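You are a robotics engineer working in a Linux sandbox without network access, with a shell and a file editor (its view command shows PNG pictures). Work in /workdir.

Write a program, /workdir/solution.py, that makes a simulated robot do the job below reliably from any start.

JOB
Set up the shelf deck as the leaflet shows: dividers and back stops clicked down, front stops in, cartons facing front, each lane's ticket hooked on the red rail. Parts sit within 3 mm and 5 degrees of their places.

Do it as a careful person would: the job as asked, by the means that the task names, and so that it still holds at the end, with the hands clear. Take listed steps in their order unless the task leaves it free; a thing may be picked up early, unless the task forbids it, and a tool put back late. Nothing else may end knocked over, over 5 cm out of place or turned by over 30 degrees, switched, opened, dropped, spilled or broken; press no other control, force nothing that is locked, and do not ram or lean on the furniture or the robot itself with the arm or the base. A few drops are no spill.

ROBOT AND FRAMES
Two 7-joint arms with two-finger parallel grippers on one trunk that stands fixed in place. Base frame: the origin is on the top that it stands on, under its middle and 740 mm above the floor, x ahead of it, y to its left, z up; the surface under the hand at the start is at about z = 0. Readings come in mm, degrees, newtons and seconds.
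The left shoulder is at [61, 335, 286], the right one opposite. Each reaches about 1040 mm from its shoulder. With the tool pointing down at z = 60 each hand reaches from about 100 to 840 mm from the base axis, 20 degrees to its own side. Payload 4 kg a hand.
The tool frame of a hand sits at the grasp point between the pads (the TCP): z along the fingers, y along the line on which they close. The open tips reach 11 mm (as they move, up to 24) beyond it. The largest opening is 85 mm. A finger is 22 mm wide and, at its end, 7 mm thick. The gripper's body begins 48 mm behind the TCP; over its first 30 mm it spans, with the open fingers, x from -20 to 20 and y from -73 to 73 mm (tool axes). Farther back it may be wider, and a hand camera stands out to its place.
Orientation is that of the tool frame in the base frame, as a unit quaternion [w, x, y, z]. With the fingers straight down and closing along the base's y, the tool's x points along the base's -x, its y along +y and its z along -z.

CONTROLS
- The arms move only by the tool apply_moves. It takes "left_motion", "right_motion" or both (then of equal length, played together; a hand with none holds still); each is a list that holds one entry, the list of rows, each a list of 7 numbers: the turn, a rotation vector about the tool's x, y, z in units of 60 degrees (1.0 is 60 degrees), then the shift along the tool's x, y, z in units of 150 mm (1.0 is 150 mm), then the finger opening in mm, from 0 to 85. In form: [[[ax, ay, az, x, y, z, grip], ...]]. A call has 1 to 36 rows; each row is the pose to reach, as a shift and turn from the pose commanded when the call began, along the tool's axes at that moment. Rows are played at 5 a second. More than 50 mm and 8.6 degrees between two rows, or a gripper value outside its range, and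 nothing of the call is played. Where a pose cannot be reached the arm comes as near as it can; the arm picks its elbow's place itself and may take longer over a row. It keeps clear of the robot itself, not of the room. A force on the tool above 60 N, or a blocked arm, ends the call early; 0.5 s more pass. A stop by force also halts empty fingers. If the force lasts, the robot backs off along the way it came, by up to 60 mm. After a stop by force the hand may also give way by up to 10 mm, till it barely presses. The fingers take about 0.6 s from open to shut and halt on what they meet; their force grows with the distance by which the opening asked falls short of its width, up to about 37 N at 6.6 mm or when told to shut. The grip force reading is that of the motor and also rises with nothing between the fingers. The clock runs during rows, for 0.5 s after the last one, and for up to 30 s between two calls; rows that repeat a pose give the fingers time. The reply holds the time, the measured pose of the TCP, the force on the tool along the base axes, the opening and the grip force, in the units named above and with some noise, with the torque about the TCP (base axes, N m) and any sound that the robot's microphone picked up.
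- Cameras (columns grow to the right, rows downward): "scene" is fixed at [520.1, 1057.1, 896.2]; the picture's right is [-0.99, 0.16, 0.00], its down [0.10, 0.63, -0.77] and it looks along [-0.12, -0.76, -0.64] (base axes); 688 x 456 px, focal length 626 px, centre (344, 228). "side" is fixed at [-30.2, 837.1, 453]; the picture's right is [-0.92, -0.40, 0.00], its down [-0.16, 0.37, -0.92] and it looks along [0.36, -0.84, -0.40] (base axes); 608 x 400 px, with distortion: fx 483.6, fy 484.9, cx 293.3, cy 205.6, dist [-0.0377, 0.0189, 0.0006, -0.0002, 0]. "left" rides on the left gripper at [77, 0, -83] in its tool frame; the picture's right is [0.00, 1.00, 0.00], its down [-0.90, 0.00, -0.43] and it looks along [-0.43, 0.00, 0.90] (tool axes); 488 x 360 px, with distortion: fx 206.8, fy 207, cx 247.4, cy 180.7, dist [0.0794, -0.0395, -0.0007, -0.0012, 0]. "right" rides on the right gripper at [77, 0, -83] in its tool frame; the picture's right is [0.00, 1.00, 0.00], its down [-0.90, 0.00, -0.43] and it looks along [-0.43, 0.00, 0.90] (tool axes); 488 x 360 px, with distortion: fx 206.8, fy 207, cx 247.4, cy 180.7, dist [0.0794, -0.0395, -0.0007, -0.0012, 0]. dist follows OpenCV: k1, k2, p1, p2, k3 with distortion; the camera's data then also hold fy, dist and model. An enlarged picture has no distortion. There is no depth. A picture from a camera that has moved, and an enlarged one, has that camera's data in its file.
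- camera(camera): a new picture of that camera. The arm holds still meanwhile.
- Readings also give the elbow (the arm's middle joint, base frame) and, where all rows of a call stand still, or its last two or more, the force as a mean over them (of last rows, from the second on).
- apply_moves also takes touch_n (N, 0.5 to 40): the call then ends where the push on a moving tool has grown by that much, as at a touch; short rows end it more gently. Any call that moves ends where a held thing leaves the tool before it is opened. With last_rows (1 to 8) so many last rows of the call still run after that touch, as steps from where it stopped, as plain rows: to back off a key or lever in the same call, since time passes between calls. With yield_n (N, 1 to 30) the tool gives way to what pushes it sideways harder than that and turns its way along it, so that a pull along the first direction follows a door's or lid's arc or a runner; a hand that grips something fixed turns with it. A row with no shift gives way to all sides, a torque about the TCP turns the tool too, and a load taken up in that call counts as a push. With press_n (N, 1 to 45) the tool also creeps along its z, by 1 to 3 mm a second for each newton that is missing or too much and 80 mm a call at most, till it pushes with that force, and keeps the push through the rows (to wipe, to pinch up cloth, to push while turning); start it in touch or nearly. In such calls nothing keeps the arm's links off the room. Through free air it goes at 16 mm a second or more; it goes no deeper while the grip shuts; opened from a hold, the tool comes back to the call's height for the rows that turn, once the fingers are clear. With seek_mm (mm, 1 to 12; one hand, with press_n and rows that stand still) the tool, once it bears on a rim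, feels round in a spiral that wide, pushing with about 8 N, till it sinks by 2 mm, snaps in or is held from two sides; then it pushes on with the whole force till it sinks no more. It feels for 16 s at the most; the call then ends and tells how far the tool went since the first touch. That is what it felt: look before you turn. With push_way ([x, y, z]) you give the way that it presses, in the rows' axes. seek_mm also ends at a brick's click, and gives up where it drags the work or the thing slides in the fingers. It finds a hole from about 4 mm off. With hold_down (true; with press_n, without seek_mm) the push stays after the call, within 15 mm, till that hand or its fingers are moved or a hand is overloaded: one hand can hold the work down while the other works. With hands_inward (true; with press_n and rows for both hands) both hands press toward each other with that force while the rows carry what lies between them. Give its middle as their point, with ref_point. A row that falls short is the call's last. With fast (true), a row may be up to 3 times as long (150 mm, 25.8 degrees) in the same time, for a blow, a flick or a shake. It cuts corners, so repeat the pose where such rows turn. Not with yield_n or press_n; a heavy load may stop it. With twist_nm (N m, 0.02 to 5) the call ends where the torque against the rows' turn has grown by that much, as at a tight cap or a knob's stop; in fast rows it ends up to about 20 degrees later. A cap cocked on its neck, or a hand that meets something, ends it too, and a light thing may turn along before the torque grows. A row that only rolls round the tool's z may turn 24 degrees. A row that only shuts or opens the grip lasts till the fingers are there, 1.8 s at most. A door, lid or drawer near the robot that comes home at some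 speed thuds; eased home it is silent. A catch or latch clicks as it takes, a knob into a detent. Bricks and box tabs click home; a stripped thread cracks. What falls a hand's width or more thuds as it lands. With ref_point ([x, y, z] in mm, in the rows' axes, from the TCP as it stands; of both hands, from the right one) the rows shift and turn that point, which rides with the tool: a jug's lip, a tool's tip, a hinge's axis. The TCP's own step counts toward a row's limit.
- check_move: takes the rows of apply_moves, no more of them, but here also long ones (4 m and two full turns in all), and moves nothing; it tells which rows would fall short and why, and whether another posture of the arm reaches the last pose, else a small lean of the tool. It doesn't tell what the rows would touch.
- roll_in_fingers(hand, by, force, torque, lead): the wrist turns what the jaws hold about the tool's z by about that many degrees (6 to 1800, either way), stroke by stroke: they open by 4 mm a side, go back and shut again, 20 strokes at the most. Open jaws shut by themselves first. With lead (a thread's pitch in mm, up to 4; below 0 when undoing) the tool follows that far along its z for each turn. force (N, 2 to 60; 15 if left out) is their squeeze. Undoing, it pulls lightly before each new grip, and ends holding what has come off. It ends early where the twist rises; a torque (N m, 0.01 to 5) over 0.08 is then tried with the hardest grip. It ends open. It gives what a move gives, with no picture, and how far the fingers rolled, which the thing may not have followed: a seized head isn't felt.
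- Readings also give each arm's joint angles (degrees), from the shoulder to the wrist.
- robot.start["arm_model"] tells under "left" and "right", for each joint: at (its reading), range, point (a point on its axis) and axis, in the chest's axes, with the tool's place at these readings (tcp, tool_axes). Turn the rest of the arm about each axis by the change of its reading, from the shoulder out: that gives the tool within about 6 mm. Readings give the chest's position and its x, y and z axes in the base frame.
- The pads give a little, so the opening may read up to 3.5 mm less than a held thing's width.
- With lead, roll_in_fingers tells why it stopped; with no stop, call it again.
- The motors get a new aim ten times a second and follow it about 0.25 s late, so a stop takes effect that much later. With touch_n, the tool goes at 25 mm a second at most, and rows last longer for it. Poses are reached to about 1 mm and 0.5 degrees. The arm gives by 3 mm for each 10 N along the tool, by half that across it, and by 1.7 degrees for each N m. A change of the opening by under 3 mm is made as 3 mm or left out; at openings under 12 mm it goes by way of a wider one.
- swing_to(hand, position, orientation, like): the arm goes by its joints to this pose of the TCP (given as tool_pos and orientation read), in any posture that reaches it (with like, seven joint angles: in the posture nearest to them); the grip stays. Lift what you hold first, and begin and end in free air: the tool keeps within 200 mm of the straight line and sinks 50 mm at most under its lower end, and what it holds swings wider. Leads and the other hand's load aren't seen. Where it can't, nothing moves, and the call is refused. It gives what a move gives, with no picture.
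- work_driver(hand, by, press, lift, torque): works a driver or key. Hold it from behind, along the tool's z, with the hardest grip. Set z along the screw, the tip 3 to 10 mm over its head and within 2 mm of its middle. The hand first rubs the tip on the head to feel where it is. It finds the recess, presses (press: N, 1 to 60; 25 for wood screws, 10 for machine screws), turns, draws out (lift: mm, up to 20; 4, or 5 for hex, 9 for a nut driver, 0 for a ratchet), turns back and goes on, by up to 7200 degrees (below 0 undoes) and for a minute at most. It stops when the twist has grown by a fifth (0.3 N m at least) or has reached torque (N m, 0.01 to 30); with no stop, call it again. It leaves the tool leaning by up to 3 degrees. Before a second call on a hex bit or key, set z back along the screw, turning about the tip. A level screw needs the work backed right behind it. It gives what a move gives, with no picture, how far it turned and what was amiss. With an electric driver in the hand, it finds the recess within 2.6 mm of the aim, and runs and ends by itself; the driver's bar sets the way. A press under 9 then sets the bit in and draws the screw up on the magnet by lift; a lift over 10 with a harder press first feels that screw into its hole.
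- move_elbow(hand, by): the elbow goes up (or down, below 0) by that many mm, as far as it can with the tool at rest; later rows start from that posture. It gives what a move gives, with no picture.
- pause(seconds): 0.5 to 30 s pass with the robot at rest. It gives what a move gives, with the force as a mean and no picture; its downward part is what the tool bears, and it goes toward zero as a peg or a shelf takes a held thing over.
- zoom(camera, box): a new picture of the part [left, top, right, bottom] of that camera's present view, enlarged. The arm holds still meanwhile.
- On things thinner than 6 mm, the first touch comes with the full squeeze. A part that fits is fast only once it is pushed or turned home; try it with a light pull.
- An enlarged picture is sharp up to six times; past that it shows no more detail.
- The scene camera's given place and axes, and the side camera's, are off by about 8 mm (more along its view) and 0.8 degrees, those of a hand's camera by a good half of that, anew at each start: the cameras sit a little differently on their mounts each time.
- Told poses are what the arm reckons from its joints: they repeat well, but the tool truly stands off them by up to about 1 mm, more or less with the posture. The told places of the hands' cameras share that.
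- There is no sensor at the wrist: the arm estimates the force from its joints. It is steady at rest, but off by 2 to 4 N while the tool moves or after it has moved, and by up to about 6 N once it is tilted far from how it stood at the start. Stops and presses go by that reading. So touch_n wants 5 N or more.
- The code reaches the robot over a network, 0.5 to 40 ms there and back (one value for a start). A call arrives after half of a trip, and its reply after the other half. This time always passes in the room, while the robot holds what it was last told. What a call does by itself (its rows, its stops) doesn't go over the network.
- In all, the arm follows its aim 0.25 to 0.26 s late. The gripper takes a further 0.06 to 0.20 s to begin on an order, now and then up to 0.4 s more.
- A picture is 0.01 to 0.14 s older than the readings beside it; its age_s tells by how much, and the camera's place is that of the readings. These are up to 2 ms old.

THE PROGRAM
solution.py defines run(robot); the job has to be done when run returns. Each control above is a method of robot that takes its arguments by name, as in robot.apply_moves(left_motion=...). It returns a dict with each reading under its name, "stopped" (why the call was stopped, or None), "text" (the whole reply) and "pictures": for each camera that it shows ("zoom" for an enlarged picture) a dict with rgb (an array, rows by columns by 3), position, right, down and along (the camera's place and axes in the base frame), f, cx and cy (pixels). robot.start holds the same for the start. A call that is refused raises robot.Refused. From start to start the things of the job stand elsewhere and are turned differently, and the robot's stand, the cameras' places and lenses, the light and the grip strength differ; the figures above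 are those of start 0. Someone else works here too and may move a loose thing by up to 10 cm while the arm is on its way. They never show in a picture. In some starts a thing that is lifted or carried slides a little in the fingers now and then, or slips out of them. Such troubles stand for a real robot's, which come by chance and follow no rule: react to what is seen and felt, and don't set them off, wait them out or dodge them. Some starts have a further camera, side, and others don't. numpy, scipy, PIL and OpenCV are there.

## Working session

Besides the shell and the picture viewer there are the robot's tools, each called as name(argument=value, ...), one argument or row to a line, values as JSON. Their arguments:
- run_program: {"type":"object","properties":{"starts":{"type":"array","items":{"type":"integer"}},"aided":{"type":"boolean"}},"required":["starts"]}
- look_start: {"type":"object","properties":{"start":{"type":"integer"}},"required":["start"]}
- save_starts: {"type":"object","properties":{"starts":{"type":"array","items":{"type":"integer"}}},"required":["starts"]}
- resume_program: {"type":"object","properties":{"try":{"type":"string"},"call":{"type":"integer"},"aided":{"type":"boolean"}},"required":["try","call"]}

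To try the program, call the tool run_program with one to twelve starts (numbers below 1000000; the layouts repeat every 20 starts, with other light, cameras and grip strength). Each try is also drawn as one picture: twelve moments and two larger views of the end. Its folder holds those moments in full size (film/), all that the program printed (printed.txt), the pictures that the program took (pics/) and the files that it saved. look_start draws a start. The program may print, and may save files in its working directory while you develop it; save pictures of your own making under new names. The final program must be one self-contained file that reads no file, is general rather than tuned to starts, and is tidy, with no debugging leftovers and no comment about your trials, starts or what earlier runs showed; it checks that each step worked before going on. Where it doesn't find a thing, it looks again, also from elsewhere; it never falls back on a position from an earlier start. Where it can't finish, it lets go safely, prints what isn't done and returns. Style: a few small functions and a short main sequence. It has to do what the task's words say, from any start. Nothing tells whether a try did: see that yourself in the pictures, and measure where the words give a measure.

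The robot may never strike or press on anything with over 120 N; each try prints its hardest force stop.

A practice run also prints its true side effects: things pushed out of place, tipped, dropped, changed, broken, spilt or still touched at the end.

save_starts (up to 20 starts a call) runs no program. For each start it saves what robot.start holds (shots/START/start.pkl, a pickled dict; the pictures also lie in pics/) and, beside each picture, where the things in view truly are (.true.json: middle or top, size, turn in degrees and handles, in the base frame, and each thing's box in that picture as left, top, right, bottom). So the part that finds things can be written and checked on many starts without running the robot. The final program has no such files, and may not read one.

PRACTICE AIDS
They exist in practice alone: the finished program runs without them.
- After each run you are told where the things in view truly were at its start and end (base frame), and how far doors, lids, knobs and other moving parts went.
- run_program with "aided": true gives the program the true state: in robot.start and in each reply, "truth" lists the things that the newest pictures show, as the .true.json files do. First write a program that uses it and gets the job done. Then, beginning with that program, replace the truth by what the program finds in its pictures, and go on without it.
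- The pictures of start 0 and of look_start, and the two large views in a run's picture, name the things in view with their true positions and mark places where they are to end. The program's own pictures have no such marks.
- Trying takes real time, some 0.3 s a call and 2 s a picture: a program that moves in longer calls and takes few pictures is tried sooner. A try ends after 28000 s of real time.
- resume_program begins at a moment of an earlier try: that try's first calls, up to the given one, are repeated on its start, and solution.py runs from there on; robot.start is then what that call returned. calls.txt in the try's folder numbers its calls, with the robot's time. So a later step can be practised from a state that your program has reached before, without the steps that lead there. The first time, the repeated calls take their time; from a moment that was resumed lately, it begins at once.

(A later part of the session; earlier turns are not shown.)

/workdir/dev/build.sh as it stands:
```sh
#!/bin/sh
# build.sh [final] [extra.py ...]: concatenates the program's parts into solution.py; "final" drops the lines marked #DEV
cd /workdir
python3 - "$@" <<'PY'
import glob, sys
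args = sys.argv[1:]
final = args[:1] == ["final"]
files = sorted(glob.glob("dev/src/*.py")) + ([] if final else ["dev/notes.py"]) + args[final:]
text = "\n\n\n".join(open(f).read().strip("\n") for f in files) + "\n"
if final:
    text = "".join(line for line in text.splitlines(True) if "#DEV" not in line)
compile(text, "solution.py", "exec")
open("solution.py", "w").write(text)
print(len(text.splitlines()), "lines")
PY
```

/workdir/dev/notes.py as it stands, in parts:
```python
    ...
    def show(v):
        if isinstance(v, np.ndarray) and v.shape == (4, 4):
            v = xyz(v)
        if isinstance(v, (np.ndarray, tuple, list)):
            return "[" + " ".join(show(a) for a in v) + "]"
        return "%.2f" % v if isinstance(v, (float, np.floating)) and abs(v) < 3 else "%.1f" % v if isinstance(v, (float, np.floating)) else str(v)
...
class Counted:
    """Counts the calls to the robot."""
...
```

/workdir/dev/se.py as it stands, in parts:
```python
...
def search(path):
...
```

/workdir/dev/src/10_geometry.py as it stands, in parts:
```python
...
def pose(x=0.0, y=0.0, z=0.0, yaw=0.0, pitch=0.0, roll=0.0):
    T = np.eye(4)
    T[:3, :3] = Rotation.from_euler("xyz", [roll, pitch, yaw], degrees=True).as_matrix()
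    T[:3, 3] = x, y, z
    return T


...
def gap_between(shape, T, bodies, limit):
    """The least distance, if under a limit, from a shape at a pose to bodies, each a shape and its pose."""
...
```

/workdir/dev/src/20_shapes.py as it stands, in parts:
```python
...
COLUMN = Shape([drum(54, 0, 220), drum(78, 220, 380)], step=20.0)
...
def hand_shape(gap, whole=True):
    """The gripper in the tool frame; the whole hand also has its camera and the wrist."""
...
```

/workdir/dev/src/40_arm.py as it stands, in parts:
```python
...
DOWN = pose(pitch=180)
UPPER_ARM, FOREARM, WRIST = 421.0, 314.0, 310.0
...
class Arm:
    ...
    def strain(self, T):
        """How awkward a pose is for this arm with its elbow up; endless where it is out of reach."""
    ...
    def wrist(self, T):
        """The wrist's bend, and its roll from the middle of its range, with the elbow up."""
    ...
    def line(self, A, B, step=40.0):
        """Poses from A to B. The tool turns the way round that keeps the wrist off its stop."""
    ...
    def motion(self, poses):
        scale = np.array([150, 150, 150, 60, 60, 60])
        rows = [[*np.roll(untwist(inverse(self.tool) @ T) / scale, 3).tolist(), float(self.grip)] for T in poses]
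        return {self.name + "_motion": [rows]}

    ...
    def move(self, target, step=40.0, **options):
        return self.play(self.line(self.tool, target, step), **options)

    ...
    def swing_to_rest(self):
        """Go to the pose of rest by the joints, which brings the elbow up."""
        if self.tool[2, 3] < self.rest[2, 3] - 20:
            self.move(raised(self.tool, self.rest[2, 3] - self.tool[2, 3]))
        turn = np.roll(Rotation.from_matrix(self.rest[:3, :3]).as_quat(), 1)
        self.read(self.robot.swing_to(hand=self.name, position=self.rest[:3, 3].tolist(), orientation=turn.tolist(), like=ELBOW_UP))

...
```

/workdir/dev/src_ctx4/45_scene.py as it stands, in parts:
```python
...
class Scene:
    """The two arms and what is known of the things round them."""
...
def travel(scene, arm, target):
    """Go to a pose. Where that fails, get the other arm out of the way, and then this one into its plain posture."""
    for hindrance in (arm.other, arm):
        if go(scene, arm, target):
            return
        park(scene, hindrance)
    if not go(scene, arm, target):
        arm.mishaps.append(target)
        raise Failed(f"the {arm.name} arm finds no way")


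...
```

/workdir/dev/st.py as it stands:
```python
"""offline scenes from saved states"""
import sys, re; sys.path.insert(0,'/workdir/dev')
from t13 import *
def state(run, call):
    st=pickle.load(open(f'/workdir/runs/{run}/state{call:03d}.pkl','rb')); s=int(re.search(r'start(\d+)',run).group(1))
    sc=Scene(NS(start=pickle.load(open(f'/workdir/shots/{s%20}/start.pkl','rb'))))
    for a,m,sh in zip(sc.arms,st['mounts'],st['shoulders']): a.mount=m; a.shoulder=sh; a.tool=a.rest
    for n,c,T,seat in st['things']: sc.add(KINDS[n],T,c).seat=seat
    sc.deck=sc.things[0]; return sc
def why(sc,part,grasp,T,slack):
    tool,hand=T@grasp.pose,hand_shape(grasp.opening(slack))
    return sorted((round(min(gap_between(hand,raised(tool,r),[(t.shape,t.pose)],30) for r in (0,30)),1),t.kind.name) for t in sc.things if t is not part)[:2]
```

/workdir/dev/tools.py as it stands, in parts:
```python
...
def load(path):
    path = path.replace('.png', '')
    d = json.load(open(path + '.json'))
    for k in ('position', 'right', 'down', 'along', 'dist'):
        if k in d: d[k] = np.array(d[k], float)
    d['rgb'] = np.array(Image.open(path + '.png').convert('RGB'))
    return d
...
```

View /workdir/view/a.png

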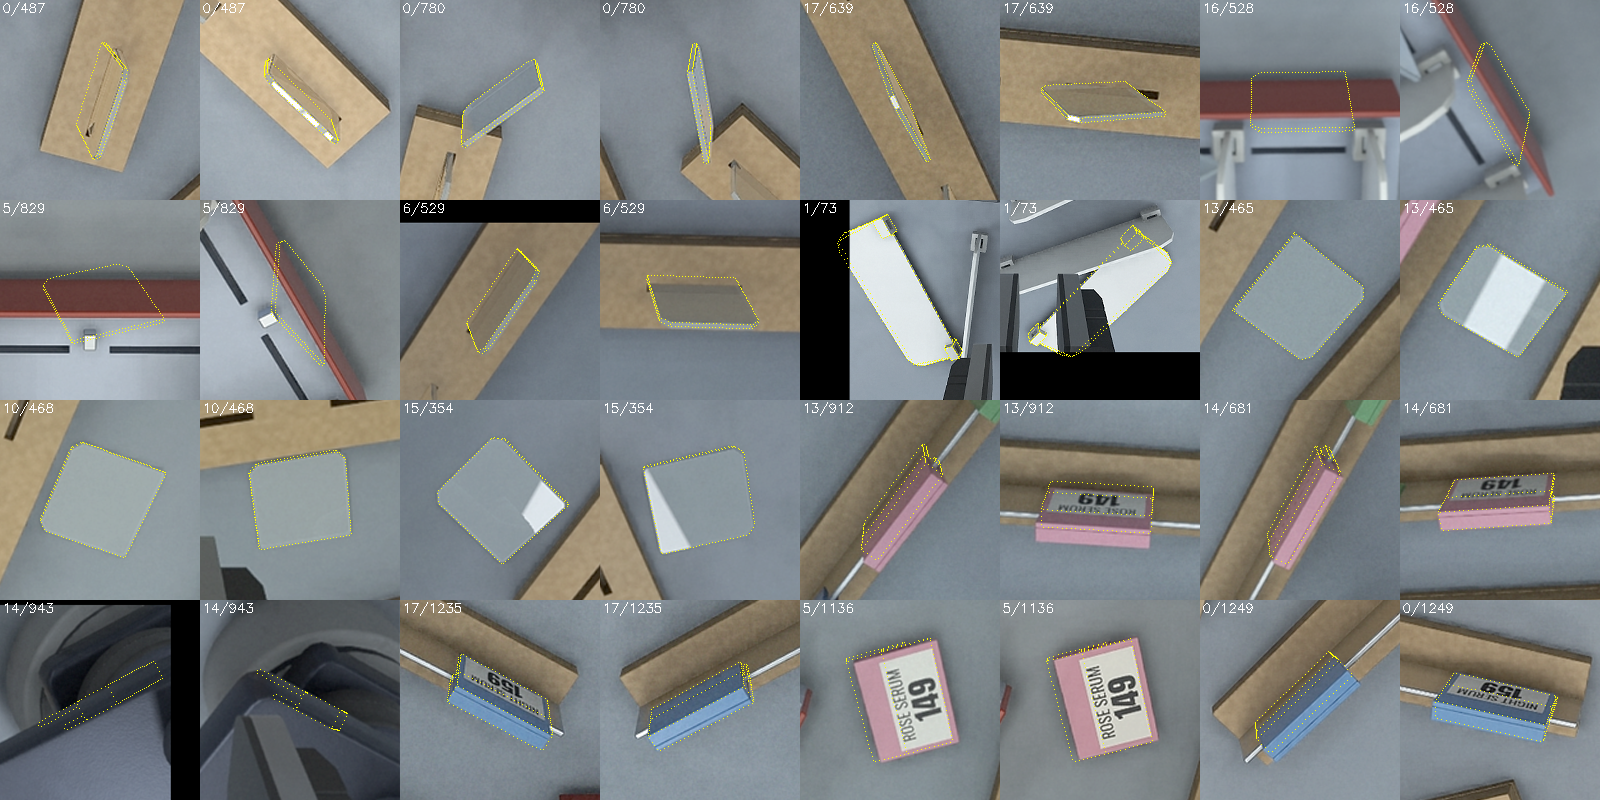

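```bash
cd /workdir; f(){ sed -n "/ c$2 /,/ c$3 /p" runs/017_start$1/log.txt | grep -v "anchor\|heard" | cut -c6-${4:-215}; echo; }; f 14 1163 1171; f 17 1488 1500 | head -14; f 18 317 330 | head -16;  tail -8 runs/017_start13/log.txt | cut -c6-200; tail -9 runs/017_start0/log.txt | cut -c6-200
```

```text
c1163 1234.8 TROUBLE a ticket is not in sight
c1163 1234.8 FAILED a ticket is not in sight
c1163 1234.8 plan ticket green [118.1 -172.5 20.0 4.9 0.00 0.00] right total 16.3 w 48 pick [95.2 -174.5 61.1 4.9 -60.0 0.00] put [195.0 171.8 65.1 0.08 -60.0 0.08]  crowd 1.37 2.25
c1165 1244.7   go right [73.7 -176.3 202.0] 31 [1.73 0.25] [74.9 9.4] [109.7 47.4 -63.2 134.0 35.1 96.8 -26.9] 575.0
c1167 1244.7   seen 0.82 [1.06 -0.20 -0.07] 0.95
c1169 1249.9   at [0.09 -0.25 -0.58 0.06 0.15 -0.18] [-0.50 -1.00 -1.30]
c1170 1251.4   grip 47.9 48.3 [-0.70 -0.90 -1.00]
c1172 1253.7   parked left [-34.3 18.8 33.5 78.4 -10.4 85.8 22.4]
c1174 1263.2   parked right [-33.6 19.0 34.6 78.3 -10.7 85.9 22.3]
c1175 1263.2    check: right hand would fall short: row 17, 18, 19, 20, 21, 22, 23 (row 17: the arm would meet the robot's body; short by 6.0 mm and 42.0 degrees; another posture of the arm reaches the last pos
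c1175 1263.2 TROUBLE the right arm finds no way
c1175 1263.2 plan ticket green [316.9 -717.3 309.0 134.7 60.0 -0.09] right total 20.5 w 48 pick [300.0 -700.4 350.0 134.8 0.11 -0.04] put [194.5 171.8 65.3 0.08 -59.8 0.08]  crowd 0 2.14
c1176 1263.2    check: right hand would fall short: row 17, 18, 19, 20, 21, 22, 23 (row 17: the arm would meet the robot's body; short by 6.0 mm and 42.0 degrees; another posture of the arm reaches the last pos
c1177 1264.1   parked left [-34.3 18.8 33.5 78.4 -10.4 85.8 22.4]
c1178 1264.1    check: right hand would fall short: row 17, 18, 19, 20, 21, 22, 23 (row 17: the arm would meet the robot's body; short by 6.0 mm and 42.0 degrees; another posture of the arm reaches the last pos
c1179 1264.9   parked right [-33.6 19.0 34.6 78.3 -10.7 85.9 22.3]
c1180 1264.9    check: right hand would fall short: row 17, 18, 19, 20, 21, 22, 23 (row 17: the arm would meet the robot's body; short by 6.0 mm and 41.0 degrees; another posture of the arm reaches the last pos
c1180 1264.9 TROUBLE the right arm finds no way
c1180 1264.9 plan ticket green [317.0 -717.0 308.9 134.9 59.9 0.00] right total 32.5 w 48 pick [300.1 -700.1 350.0 134.9 0.00 0.00] put [194.5 171.8 65.3 0.08 -59.8 0.08]  crowd 0 2.14
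c1181 1264.9    check: right hand would fall short: row 17, 18, 19, 20, 21, 22, 23 (row 17: the arm would meet the robot's body; short by 6.0 mm and 41.0 degrees; another posture of the arm reaches the last pos
c1182 1265.8   parked left [-34.3 18.8 33.5 78.4 -10.4 85.8 22.4]
c1183 1265.8    check: right hand would fall short: row 17, 18, 19, 20, 21, 22, 23 (row 17: the arm would meet the robot's body; short by 6.0 mm and 41.0 degrees; another posture of the arm reaches the last pos
c1184 1266.6   parked right [-33.6 19.0 34.6 78.3 -10.7 85.9 22.3]
c1185 1266.6    check: right hand would fall short: row 17, 18, 19, 20, 21, 22, 23 (row 17: the arm would meet the robot's body; short by 6.0 mm and 41.0 degrees; another posture of the arm reaches the last pos
c1185 1266.6 TROUBLE the right arm finds no way
c1185 1266.6 plan ticket green [317.0 -717.0 308.9 134.9 59.9 0.00] right total 44.5 w 48 pick [300.1 -700.1 350.0 134.9 0.00 0.00] put [194.5 171.8 65.3 0.08 -59.8 0.08]  crowd 0 2.14
c1186 1266.6    check: right hand would fall short: row 17, 18, 19, 20, 21, 22, 23 (row 17: the arm would meet the robot's body; short by 6.0 mm and 41.0 degrees; another posture of the arm reaches the last pos
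c1187 1267.5   parked left [-34.3 18.8 33.5 78.4 -10.4 85.8 22.4]
c1188 1267.5    check: right hand would fall short: row 17, 18, 19, 20, 21, 22, 23 (row 17: the arm would meet the robot's body; short by 6.0 mm and 41.0 degrees; another posture of the arm reaches the last pos
c1189 1268.2   parked right [-33.6 19.0 34.6 78.3 -10.7 85.9 22.3]
c1190 1268.2    check: right hand would fall short: row 17, 18, 19, 20, 21, 22, 23 (row 17: the arm would meet the robot's body; short by 6.0 mm and 41.0 degrees; another posture of the arm reaches the last pos
c1190 1268.2 TROUBLE the right arm finds no way
c1190 1268.2 FAILED the right arm finds no way
c1191 1269.0   parked right [-33.6 19.0 34.6 78.3 -10.7 85.9 22.3]
c1193 1271.2   parked left [-34.3 18.8 33.5 78.4 -10.4 85.8 22.4]
c1194 1271.9   parked right [-33.6 19.0 34.6 78.3 -10.7 85.9 22.3]

c1488 1784.6 TROUBLE a ticket is not in sight
c1488 1784.6 FAILED a ticket is not in sight
c1488 1784.6 plan ticket green [115.5 -213.1 20.0 -29.0 0.00 0.00] left total 5.9 w 48 pick [105.2 -207.4 68.9 151.0 10.0 0.00] put [257.6 70.0 72.9 -180.0 10.0 0.02]  crowd 0.88 3.3
c1489 1784.6    check: right hand would fall short: row 27, 28, 29 (row 27: joint 6, 7 at its end (1 is at the shoulder); short by 12.0 mm and 143.0 degrees; another posture of the arm reaches the last pose)
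c1491 1795.8   parked right [-34.9 18.6 32.4 78.4 -9.8 85.6 21.9]
c1492 1796.6   parked left [-33.9 19.0 33.8 78.1 -10.2 86.0 22.2]
c1492 1796.6 TROUBLE the left arm finds no way
c1492 1796.6 plan ticket green [115.5 -213.1 20.0 -29.0 0.00 0.00] right total 10.2 w 48 pick [98.6 -203.7 65.4 -29.0 -40.0 0.00] put [250.0 70.0 69.4 0.06 -40.0 -0.03]  crowd 0.61 3.7
c1493 1797.5   parked left [-33.9 19.0 33.8 78.1 -10.2 86.0 22.2]
c1494 1798.3   parked right [-34.9 18.6 32.4 78.4 -9.8 85.6 21.9]
c1494 1798.3 TROUBLE the right arm finds no way
c1494 1798.3 plan ticket green [115.5 -213.1 20.0 -29.0 0.00 0.00] left total 10.9 w 48 pick [105.2 -207.4 68.9 -29.0 -10.0 0.00] put [257.6 70.0 72.9 0.05 -10.0 -0.02]  crowd 0.88 3.3
c1495 1799.2   parked right [-34.9 18.6 32.4 78.4 -9.8 85.6 21.9]
c1496 1800.0   parked left [-33.9 19.0 33.8 78.1 -10.2 86.0 22.2]
c317 408.8   sits 0.98 [-0.15 0.44 0.41 0.62 0.20 0.32] 0.41 0.73
c317 408.8 plan back stop black [195.6 324.0 17.8 176.3 10.4 -90.0] right total 27.5 w 9 pick [183.9 320.3 29.2 176.3 -9.6 0.00] put [316.9 53.1 109.9 90.0 -10.0 0.02] HANDOVER crowd 0.00 0.00
c319 413.8   go left [300.0 700.0 350.0] 16 [1.27 0.42] [84.9 -11.6] [-31.6 19.3 37.6 78.2 -11.7 86.2 23.6] 682.0
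c320 414.8   parked left [-33.4 18.9 34.8 78.4 -10.8 85.9 22.8]
c322 418.2   go right [188.1 320.0 154.2] 13 [0.99 0.17] [85.1 -77.3] [74.7 58.8 0.90 39.4 -10.0 83.9 -76.7] 504.0
c324 418.2   seen 0.73 [1.15 -1.06 -0.01] 1.86
c326 422.2   at [0.13 0.14 -0.79 0.33 -0.11 -0.11] [-1.70 2.00 2.00]
c327 423.5   grip 8.8 38.1 [-1.30 1.40 2.80]
c329 425.8   parked left [-33.4 18.9 34.9 78.4 -10.8 85.9 22.8]
c330 428.1   HELD clock: 428.1 | left_tool_pos: [299.7, 700.0, 349.8] | left_orientation: [0.0, 0.925, 0.38, 0.001] | left_ft_force: [2.1, -0.8, -0.6] | left_torque: [0.15, 0.37, -0.01] | left_finger_gap: 85.1 

c1243 1489.7    anchor right 0.89 66 [0.17 0.07 -0.00] [-0.28 0.19 0.49]
c1245 1489.7   hold 2 0.68 [0.55 -0.26 -0.76 0.01 -0.49 0.07]
c1245 1489.7    print ticket blue [261.8 4.9 64.3 -0.00 0.13 -0.32] 0 [0.00 -2.92]
c1247 1493.1   touch 22.3 [0.39 -0.26] [-1.00 2.00 -0.90]
c1248 1510.8   SOUGHT 10.3 [1.85 -5.3] [-1.50 1.30 7.2]
c1249 1512.0 TROUBLE the ticket does not go in
c1249 1512.0 FAILED the ticket does not go in
c1251 1517.4   go right [300.0 -700.0 350.0] 23 [2.03 0.35] [84.8 11.3] [78.9 -30.4 107.9 78.7 29.2 90.9 -12.7] 651.9
c1382 1881.4   grip 48.1 36.6 [-1.70 0.80 -0.10]
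c1384 1882.9    check: left hand would fall short: row 19 (row 19: the arm would meet the robot's body; short by 30.0 mm and 0.0 degrees; another posture of the arm reaches the last pose)
c1385 1882.9    check: left hand would fall short: row 21 (row 21: the arm would meet the robot's body; short by 30.0 mm and 0.0 degrees; another posture of the arm reaches the last pose)
c1386 1882.9    check: left hand would fall short: row 20 (row 20: the arm would meet the robot's body; short by 30.0 mm and 0.0 degrees; another posture of the arm reaches the last pose)
c1387 1883.7   parked right [-34.6 18.8 32.8 78.2 -10.0 85.9 21.9]
c1388 1883.7    check: left hand would fall short: row 19 (row 19: the arm would meet the robot's body; short by 30.0 mm and 0.0 degrees; another posture of the arm reaches the last pose)
c1389 1883.7    check: left hand would fall short: row 21 (row 21: the arm would meet the robot's body; short by 30.0 mm and 0.0 degrees; another posture of the arm reaches the last pose)
c1390 1883.7    check: left hand would fall short: row 20 (row 20: the arm would meet the robot's body; short by 30.0 mm and 0.0 degrees; another posture of the arm reaches the last pose)
c1392 1890.9   go left [300.0 700.0 350.0] 32 [2.34 0.03] [84.5 -11.9] [76.7 -44.5 84.4 79.3 45.4 101.6 -28.1] 589.9
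```

```bash
cd /workdir; cat > dev/t24.py <<'E'
from st import *
import json
L={3:((472,165),(515,85)),17:((529,130),(614,0)),5:((190,344),(0,239)),6:((227,154),(162,0)),12:((504,294),(679,0)),10:((442,178),(507,0))}
N=[];D=[]
for s,(a,b) in L.items():
    p=pickle.load(open(f'shots/{s}/start.pkl','rb'))['pictures']['scene']
    ray=lambda q:np.array(p['along'])+(q[0]-p['cx'])/p['f']*np.array(p['right'])+(q[1]-p['cy'])/p['f']*np.array(p['down'])
    n=np.cross(ray(a),ray(b)); n/=np.linalg.norm(n); N.append(n); D.append(n@p['position'])
N=np.array(N);D=np.array(D)
for z in (50,200,400,600): 
    x,r,*_=np.linalg.lstsq(N[:,:2],D-N[:,2]*z,rcond=None); print(z,x,np.sqrt(r/4))
m=pickle.load(open('shots/0/start.pkl','rb'))['arm_model']
for n in m: print(n,{k:np.round(v,2).tolist() for k,v in m[n].items()} if n=='left' else m[n]['axis'][:2] )
E
python3 dev/t24.py
```

```text
50 [12.47 -3.33] [28.28]
200 [-25.21  -2.5 ] [19.98]
400 [-75.46  -1.4 ] [12.28]
600 [-125.71   -0.29] [15.12]Traceback (most recent call last):
  File "/workdir/dev/t24.py", line 13, in <module>
    for n in m: print(n,{k:np.round(v,2).tolist() for k,v in m[n].items()} if n=='left' else m[n]['axis'][:2] )
                           ~~~~~~~~^^^^^
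    return _wrapfunc(a, 'round', decimals=decimals, out=out)
    return _wrapit(obj, method, *args, **kwds)
    result = getattr(arr, method)(*args, **kwds)
numpy._core._exceptions._UFuncOutputCastingError: Cannot cast ufunc 'multiply' output from dtype('float64') to dtype('bool') with casting rule 'same_kind'
```

```bash
cd /workdir; cat > dev/probe1.py <<'E'
def run(robot):
    robot = Counted(robot)
    scene = Scene(robot)
    rng = np.random.default_rng(1); out = []
    for arm in scene.arms:
        arm.rest = pose(340, 400 * arm.side, 330, 180) @ DOWN
    for arm in sorted(scene.arms, key=lambda arm: -abs(arm.tool[1, 3])):
        arm.swing_to_rest()
    for arm in scene.arms:
        arm.move(pose(300, 700 * arm.side, 350, 180 + 45 * arm.side) @ DOWN)
    for arm in scene.arms:
        home = arm.tool
        for yaw in (180,):
            arm.move(pose(340, 60 * arm.side, 250, yaw) @ DOWN)
            n = 0
            while n < 350:
                T = pose(rng.uniform(60, 300), rng.uniform(-330, 330), rng.uniform(60, 260), rng.uniform(-60, 60)) @ pose(pitch=-rng.uniform(-15, 60)) @ pose(yaw=180 * rng.integers(2)) @ DOWN
                if arm.strain(T) > 12:
                    continue
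                n += 1
                poses = arm.line(arm.tool, T)
                text = robot.robot.check_move(**arm.motion(poses))["text"]
                out.append((arm.name, T, poses, text, arm.shoulder))
        arm.move(home)
    _pickle.dump(out, open("probe.pkl", "wb"))
E
sh dev/build.sh dev/probe1.py
```

```text
1680 lines
```

run_program(
  starts=[0],
)

```text
start 0: the program crashed; ended at 24 s after 7 calls; force stops 0; side effects: none; picture: runs/018_start0/film.png
truly, at the start (base frame, mm): front stop middle [304.0, -169.0, 28.0], turned -76.0 degrees; serum carton middle [538.0, -181.0, 50.0], turned -91.0 degrees; serum carton middle [613.0, -150.0, 50.0], turned -68.0 degrees; price ticket middle [199.0, -210.0, 39.0], turned -103.0 degrees; front stop middle [323.0, -244.0, 28.0], turned -76.0 degrees; serum carton middle [431.0, -123.0, 50.0], turned -97.0 degrees; serum carton middle [561.0, -275.0, 50.0], turned -96.0 degrees; price ticket middle [181.0, -286.0, 39.0], turned -103.0 degrees; front stop middle [343.0, -320.0, 28.0], turned -76.0 degrees; serum carton middle [415.0, -251.0, 50.0], turned -73.0 degrees; serum carton middle [498.0, -48.0, 50.0], turned -72.0 degrees; price ticket middle [217.0, -134.0, 39.0], turned -103.0 degrees; lane divider middle [229.0, 238.0, 29.0], turned -106.0 degrees; lane divider middle [223.0, 304.0, 29.0], turned -94.0 degrees; lane divider middle [310.0, 345.0, 29.0], turned -90.0 degrees; lane divider middle [267.0, 406.0, 29.0], turned -107.0 degrees
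truly, at the end (base frame, mm): front stop middle [304.0, -169.0, 28.0], turned -76.0 degrees; serum carton middle [538.0, -181.0, 50.0], turned -91.0 degrees; serum carton middle [613.0, -150.0, 50.0], turned -68.0 degrees; price ticket middle [199.0, -210.0, 39.0], turned -103.0 degrees; front stop middle [323.0, -244.0, 28.0], turned -76.0 degrees; serum carton middle [431.0, -123.0, 50.0], turned -97.0 degrees; serum carton middle [561.0, -275.0, 50.0], turned -96.0 degrees; price ticket middle [181.0, -286.0, 39.0], turned -103.0 degrees; front stop middle [343.0, -320.0, 28.0], turned -76.0 degrees; serum carton middle [415.0, -251.0, 50.0], turned -73.0 degrees; serum carton middle [498.0, -48.0, 50.0], turned -72.0 degrees; price ticket middle [217.0, -134.0, 39.0], turned -103.0 degrees; lane divider middle [229.0, 238.0, 29.0], turned -106.0 degrees; lane divider middle [223.0, 304.0, 29.0], turned -94.0 degrees; lane divider middle [310.0, 345.0, 29.0], turned -90.0 degrees; lane divider middle [267.0, 406.0, 29.0], turned -107.0 degrees
Traceback (most recent call last):
  File "solution.py", line 1677, in run
    text = robot.robot.check_move(**arm.motion(poses))["text"]
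           ~~~~~~~~~~~~~~~~~~~~~~^^^^^^^^^^^^^^^^^^^^^
Refused: the rows must be a list of 1 to 36 entries
```

```bash
cd /workdir; sed -i 's/poses = arm.line(arm.tool, T)$/poses = arm.line(arm.tool, T); poses = poses[::-len(poses) \/\/ 34][::-1]/' dev/probe1.py; sh dev/build.sh dev/probe1.py
```

```text
1680 lines
```

run_program(
  starts=[0],
)

```text
start 0: the program ran to its end; ended at 44 s after 709 calls; force stops 0; side effects: none; picture: runs/019_start0/film.png
truly, at the start (base frame, mm): front stop middle [304.0, -169.0, 28.0], turned -76.0 degrees; serum carton middle [538.0, -181.0, 50.0], turned -91.0 degrees; serum carton middle [613.0, -150.0, 50.0], turned -68.0 degrees; price ticket middle [199.0, -210.0, 39.0], turned -103.0 degrees; front stop middle [323.0, -244.0, 28.0], turned -76.0 degrees; serum carton middle [431.0, -123.0, 50.0], turned -97.0 degrees; serum carton middle [561.0, -275.0, 50.0], turned -96.0 degrees; price ticket middle [181.0, -286.0, 39.0], turned -103.0 degrees; front stop middle [343.0, -320.0, 28.0], turned -76.0 degrees; serum carton middle [415.0, -251.0, 50.0], turned -73.0 degrees; serum carton middle [498.0, -48.0, 50.0], turned -72.0 degrees; price ticket middle [217.0, -134.0, 39.0], turned -103.0 degrees; lane divider middle [229.0, 238.0, 29.0], turned -106.0 degrees; lane divider middle [223.0, 304.0, 29.0], turned -94.0 degrees; lane divider middle [310.0, 345.0, 29.0], turned -90.0 degrees; lane divider middle [267.0, 406.0, 29.0], turned -107.0 degrees
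truly, at the end (base frame, mm): front stop middle [304.0, -169.0, 28.0], turned -76.0 degrees; serum carton middle [538.0, -181.0, 50.0], turned -91.0 degrees; serum carton middle [613.0, -150.0, 50.0], turned -68.0 degrees; price ticket middle [199.0, -210.0, 39.0], turned -103.0 degrees; front stop middle [323.0, -244.0, 28.0], turned -76.0 degrees; serum carton middle [431.0, -123.0, 50.0], turned -97.0 degrees; serum carton middle [561.0, -275.0, 50.0], turned -96.0 degrees; price ticket middle [181.0, -286.0, 39.0], turned -103.0 degrees; front stop middle [343.0, -320.0, 28.0], turned -76.0 degrees; serum carton middle [415.0, -251.0, 50.0], turned -73.0 degrees; serum carton middle [498.0, -48.0, 50.0], turned -72.0 degrees; price ticket middle [217.0, -134.0, 39.0], turned -103.0 degrees; lane divider middle [229.0, 238.0, 29.0], turned -106.0 degrees; lane divider middle [223.0, 304.0, 29.0], turned -94.0 degrees; lane divider middle [310.0, 345.0, 29.0], turned -90.0 degrees; lane divider middle [267.0, 406.0, 29.0], turned -107.0 degrees
```

```bash
cd /workdir; cat > dev/t25.py <<'E'
from st import *
import collections
P=pickle.load(open('runs/019_start0/probe.pkl','rb'))
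cnt=collections.Counter(); rows=[]
def elbow(sh,T):
    w=T[:3,3]-WRIST*T[:3,2]; r=w-sh; d=np.linalg.norm(r); o=r/d; up=np.array([0,0,1])-o*o[2]; up/=np.linalg.norm(up)
    c=np.clip((d*d+UPPER_ARM**2-FOREARM**2)/(2*d*UPPER_ARM),-1,1); return sh+UPPER_ARM*(c*o+np.sqrt(1-c*c)*up)
for name,T,poses,text,sh in P:
    m=re.search(r'row ([\d, ]+) \(row (\d+): (.*?);',text)
    why=re.sub(r'\d','',m.group(3)) if m else 'ok'; cnt[name,why]+=1
    k=int(m.group(2))-1 if m else len(poses)
    for j,U in enumerate(poses[:k+1]):
        if j>=k-2: rows.append((name,U,why if j==k else 'ok',sh))
for k,v in cnt.items(): print(k,v)
pickle.dump(rows,open('view/rows.pkl','wb'))
from scipy.optimize import minimize
R=[r for r in rows if r[2]=='ok' or 'body' in r[2]]
y=np.array(['body' in r[2] for r in R])
s=np.linspace(0,330,12); H=np.array([U[:3,3]-s[:,None]*U[:3,2] for _,U,_,_ in R])
F=np.array([(U[:3,3]-WRIST*U[:3,2])+np.linspace(0,1,10)[:,None]*(elbow(sh,U)-(U[:3,3]-WRIST*U[:3,2])) for _,U,_,sh in R])
def dist(p,X):
    a=np.array([p[0],0,0]); d=np.array([p[1]/100,0,1]); d/=np.linalg.norm(d); q=X-a; return np.linalg.norm(q-(q@d)[...,None]*d,axis=-1).min(1)
for use in (0,1):
    f=lambda p:np.minimum(dist(p,H),dist(p,F)+p[3]+1000*(1-use))-p[2]
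    r=minimize(lambda p:np.logaddexp(0,np.where(y,1,-1)*f(p)/6).sum(),[10,-25,90,0],method='Nelder-Mead')
    d=f(r.x); print(r.x,r.fun,'bad: n',y.sum(),np.percentile(d[y],[5,50,90,95,100]),'ok',np.percentile(d[~y],[0,1,3,10]))
for i in np.flatnonzero(y&(d>15))[:8]: print(R[i][0],show(R[i][1]@DOWN),round(d[i]))
R=[r for r in rows if r[2]=='ok' or 'other arm' in r[2]]; y=np.array(['other' in r[2] for r in R])
d=np.array([gap_between(hand_shape(85),U,[(COLUMN,pose(sh[0],-sh[1]))],100) for _,U,_,sh in R]); print(np.sort(d[y]).round(),np.sort(d[~y])[:20].round())
E
python3 dev/t25.py
```

```text
('left', 'ok') 234
('left', "the arm would meet the robot's body") 65
('left', 'the arm would meet the other arm') 45
('left', 'joint  at its end ( is at the shoulder)') 1
('left', 'joint ,  at its end ( is at the shoulder)') 5
('right', "the arm would meet the robot's body") 70
('right', 'ok') 232
('right', 'the arm would meet the other arm') 39
('right', 'joint  at its end ( is at the shoulder)') 5
('right', 'joint ,  at its end ( is at the shoulder)') 4
[ 27.43 -48.95 143.96  -0.01] 2446.004431391323 bad: n 135 [-38.37  96.32 191.81 211.34 248.52] ok [-73.57 -38.18 -20.37   8.93]
[  6.08 -51.5  163.42   0.  ] 2442.2643082503705 bad: n 135 [-31.71  94.26 181.66 199.98 235.66] ok [-73.53 -45.32 -22.89   9.33]
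left [176 317 252 -153 26 0.0] 221
left [80 234 232 -135 20 0.0] 119
left [150 -52 193 -5.3 -29 -0.0] 47
left [131 -123 135 -0.9 -24 -9.1] 41
left [123 230 181 37 -32 -0.0] 63
left [249 -287 156 -1.1 -19 -4.7] 185
left [126 -241 69 141 -0.6 0.0] 115
left [178 -16 238 -0.7 11 4.4] 99
[  0.   0.   0.   0.   0.   0.   0.   0.   0.   0.   0.   0.   0.   0.   0.   0.   0.   0.   0.   0.   0.   0.   0.   0.   0.   0.   0.   0.   0.   0.   0.   0.   0.
   0.   0.   0.   0.   0.   0.   0.   0.   0.   0.   0.   0.   0.   0.   0.   0.   0.   0.   0.   0.   0.   0.   0.   0.   0.   0.   0.   0.   0.   0.   0.   0.   0.
   0.   0.   0.   0.   0.   0.   0.   0.   0.   0.   0.   5.   8.  15.  24.  35.  38. 100.] [0. 0. 0. 0. 0. 0. 0. 0. 0. 0. 0. 0. 0. 0. 0. 0. 0. 0. 0. 0.]
```

```bash
cd /workdir; cat > dev/t26.py <<'E'
from st import *
rows=pickle.load(open('view/rows.pkl','rb'))
def elbow(sh,T):
    w=T[:3,3]-WRIST*T[:3,2]; r=w-sh; d=np.linalg.norm(r); o=r/d; up=np.array([0,0,1])-o*o[2]; up/=np.linalg.norm(up)
    c=np.clip((d*d+UPPER_ARM**2-FOREARM**2)/(2*d*UPPER_ARM),-1,1); return sh+UPPER_ARM*(c*o+np.sqrt(1-c*c)*up)
im=np.full((620,1500,3),255,np.uint8)
col={'ok':(170,170,170),'body':(0,0,255),'other':(255,0,0),'joint':(0,170,0)}
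for want in col:
  for n,U,why,sh in rows:
    if want not in why: continue
    s=1 if n=='left' else -1; w=U[:3,3]-WRIST*U[:3,2]; w[1]*=s
    cv2.circle(im,(int(200+w[0]*.6),int(310-w[1]*.6)),2,col[want],-1)
    cv2.circle(im,(int(700+w[0]*.6),int(560-w[2]*.6)),2,col[want],-1)
    cv2.circle(im,(int(1220-w[1]*.6),int(560-w[2]*.6)),2,col[want],-1)
for x in(200,700,1220): cv2.line(im,(x,0),(x,620),(0,0,0))
cv2.line(im,(0,310),(480,310),(0,0,0)); cv2.line(im,(500,560),(1500,560),(0,0,0))
cv2.imwrite('view/a.png',im)
E
python3 dev/t26.py
```

```text
(no output)
```

View /workdir/view/a.png

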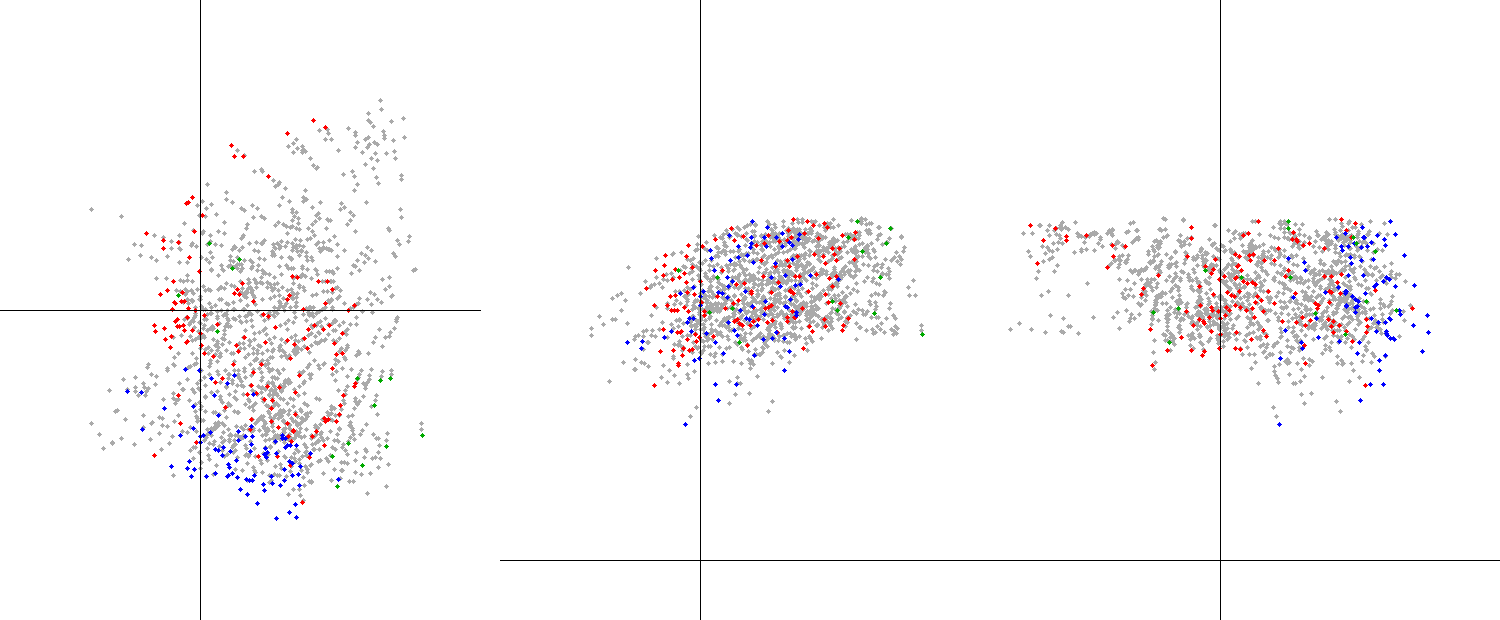

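```bash
cd /workdir; cat > dev/t27.py <<'E'
from st import *
P=pickle.load(open('runs/019_start0/probe.pkl','rb')); sc=state('016_start2',int(sorted(glob.glob('runs/016_start2/state*'))[0][-7:-4]))
R=[]
for name,T,poses,text,sh in P:
    arm=getattr(sc,name); m=re.search(r'row ([\d, ]+) \(row (\d+): (.*?);',text); why=m.group(3) if m else 'ok'
    last=bool(m) and str(len(poses)) in m.group(1).split(', ')
    w=T[:3,3]-WRIST*T[:3,2]; s=np.linspace(0,310,12)[:,None]; H=T[:3,3]-s*T[:3,2]
    dcol=np.hypot(*(H[H[:,2]<420]-[61,-335*arm.side,0])[:,:2].T).min()
    dpole=np.hypot(H[:,0]-(25-.25*H[:,2]),H[:,1]).min()
    dpath=min(np.hypot(*((U[:3,3]-WRIST*U[:3,2])[:2]-[25-.25*(U[2,3]-WRIST*U[2,2]),0])) for U in poses)
    R.append((arm.side*arm.wrist(T)[1],dcol,min(dpole,dpath),w[0],w[1]*arm.side,'body' in why,'other' in why,'joint' in why,last))
R=np.array(R,float)
def tab(sel,k,edges,name):
    print(name)
    for a,b in zip(edges,edges[1:]):
        r=R[sel&(R[:,k]>=a)&(R[:,k]<b)]; print('  ',a,b,len(r),r[:,5:].sum(0))
tab((R[:,1]>170)&(R[:,2]>130),0,[-180,-140,-120,-100,-60,0,60,100,120,140,180],'roll')
ok=np.abs(R[:,0])<100
tab(ok&(R[:,2]>130),1,[0,80,100,110,120,130,140,150,170,200,999],'column')
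tab(ok&(R[:,1]>150),2,[0,40,60,70,80,90,100,110,130,160,999],'pole')
E
python3 dev/t27.py
```

```text
roll
   -180 -140 20 [9. 0. 2. 3.]
   -140 -120 32 [18.  0.  5. 14.]
   -120 -100 20 [7. 0. 0. 6.]
   -100 -60 56 [9. 0. 0. 8.]
   -60 0 66 [7. 0. 3. 9.]
   0 60 63 [0. 0. 0. 0.]
   60 100 49 [2. 0. 0. 2.]
   100 120 19 [0. 0. 0. 0.]
   120 140 34 [1. 0. 0. 1.]
   140 180 25 [2. 0. 0. 2.]
column
   0 80 31 [ 4. 27.  0. 31.]
   80 100 13 [ 1. 10.  0. 11.]
   100 110 8 [1. 4. 0. 5.]
   110 120 8 [2. 3. 0. 5.]
   120 130 5 [2. 2. 0. 3.]
   130 140 10 [2. 0. 0. 2.]
   140 150 7 [0. 0. 0. 0.]
   150 170 19 [3. 0. 0. 2.]
   170 200 27 [3. 0. 0. 3.]
   200 999 207 [15.  0.  3. 16.]
pole
   0 40 13 [12.  0.  1. 13.]
   40 60 6 [3. 0. 0. 3.]
   60 70 6 [3. 0. 0. 3.]
   70 80 6 [3. 0. 0. 3.]
   80 90 7 [2. 0. 0. 2.]
   90 100 10 [4. 1. 0. 4.]
   100 110 11 [2. 1. 0. 2.]
   110 130 17 [4. 0. 0. 4.]
   130 160 32 [3. 0. 3. 5.]
   160 999 221 [18.  0.  0. 16.]
```

```bash
cd /workdir; ls runs/017_start13 | grep -E "^s1(19|2)" | tr '\n' ' '; ls runs/017_start17 | grep -E "^s1(17|18|19|20)" | tr '\n' ' ';  ls runs/017_start16 | grep -E "^s(6[2-9]|9[01])" | tr '\n' ' '; sed -n "/ c1193 /,/ c1226 /p" runs/017_start13/log.txt | grep -E "print|hold|touch|SOUGHT|grip|plan" | cut -c6-170
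```

```text
s1193_foundticket.jpg s1200_pickticket.jpg s1210_holdticket.jpg s1223_deck.jpg s1225_holdticket.jpg s122_holddivider.jpg s1235_holdticket.jpg s1245_holdticket.jpg s1172_foundticket.jpg s1179_pickticket.jpg s117_holddivider.jpg s1192_holdticket.jpg s1207_holdticket.jpg s621_foundfrontstop.jpg s625_pickfrontstop.jpg s640_holdfrontstop.jpg s651_sitsfrontstop.jpg s655_pickfrontstop.jpg s665_holdfrontstop.jpg s675_holdfrontstop.jpg s685_holdfrontstop.jpg s695_holdfrontstop.jpg s906_sitscarton.jpg s910_pickcarton.jpg c1193 1388.1    print ticket blue [114.1 -139.7 4.3 0.00 -90.0 -28.4] 1 [0.00 -2.71]
c1193 1388.1 plan ticket blue [114.1 -139.7 4.3 0.00 -90.0 -28.4] left total 28.3 w 48 pick [105.3 -134.9 24.4 151.6 -0.00 -0.00] put [257.6 7.0 72.8 -179.9 10.0 -0.
c1203 1412.5   grip 48.0 38.7 [-2.50 -1.20 1.00]
c1210 1426.6   hold 2 0.60 [1.14 0.17 -0.07 -0.06 -0.50 -0.02]
c1210 1426.6    print ticket blue [394.6 9.3 240.7 90.2 -24.5 -0.58] 0 [0.00 -2.95]
c1212 1431.5   grip 48.0 39.0 [0.90 0.10 -1.40]
c1225 1451.3   hold 2 0.61 [-0.63 -0.38 1.84 0.08 -0.30 -0.03]
c1225 1451.3    print ticket blue [258.5 7.1 61.7 0.38 0.23 -0.07] 0 [0.00 -2.94]
c1227 1454.3   touch 25.0 [-1.94 1.02] [0.20 0.50 -1.20]
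c1228 1460.2   SOUGHT 13.0 [1.89 1.90] [1.00 0.50 -1.40]
c1229 1461.3 plan ticket blue [270.4 8.2 37.0 0.15 -1.04 -0.05] right total 3.7 w 48 pick [257.5 7.8 88.4 -179.9 11.4 0.13] put [256.6 5.5 75.6 -179.9 10.3 0.06]  cr
c1235 1464.4   hold 2 0.73 [-0.45 -0.30 2.44 0.04 -1.25 0.06]
c1235 1464.4    print ticket blue [260.0 6.0 59.1 0.08 1.59 -0.12] 0 [0.00 -2.93]
c1237 1467.7   touch 21.7 [-0.39 0.05] [-1.10 -0.20 -0.60]
c1238 1485.5   SOUGHT 10.0 [1.51 3.9] [-3.4 0.90 8.9]
c1239 1486.6 plan ticket blue [270.0 8.8 33.9 0.83 0.32 0.39] right total 3.8 w 48 pick [258.1 7.7 88.0 -179.2 11.3 -0.27] put [256.3 5.2 78.0 -179.9 11.6 0.11]  cro
c1245 1489.7   hold 2 0.68 [0.55 -0.26 -0.76 0.01 -0.49 0.07]
c1245 1489.7    print ticket blue [261.8 4.9 64.3 -0.00 0.13 -0.32] 0 [0.00 -2.92]
c1247 1493.1   touch 22.3 [0.39 -0.26] [-1.00 2.00 -0.90]
c1248 1510.8   SOUGHT 10.3 [1.85 -5.3] [-1.50 1.30 7.2]
```

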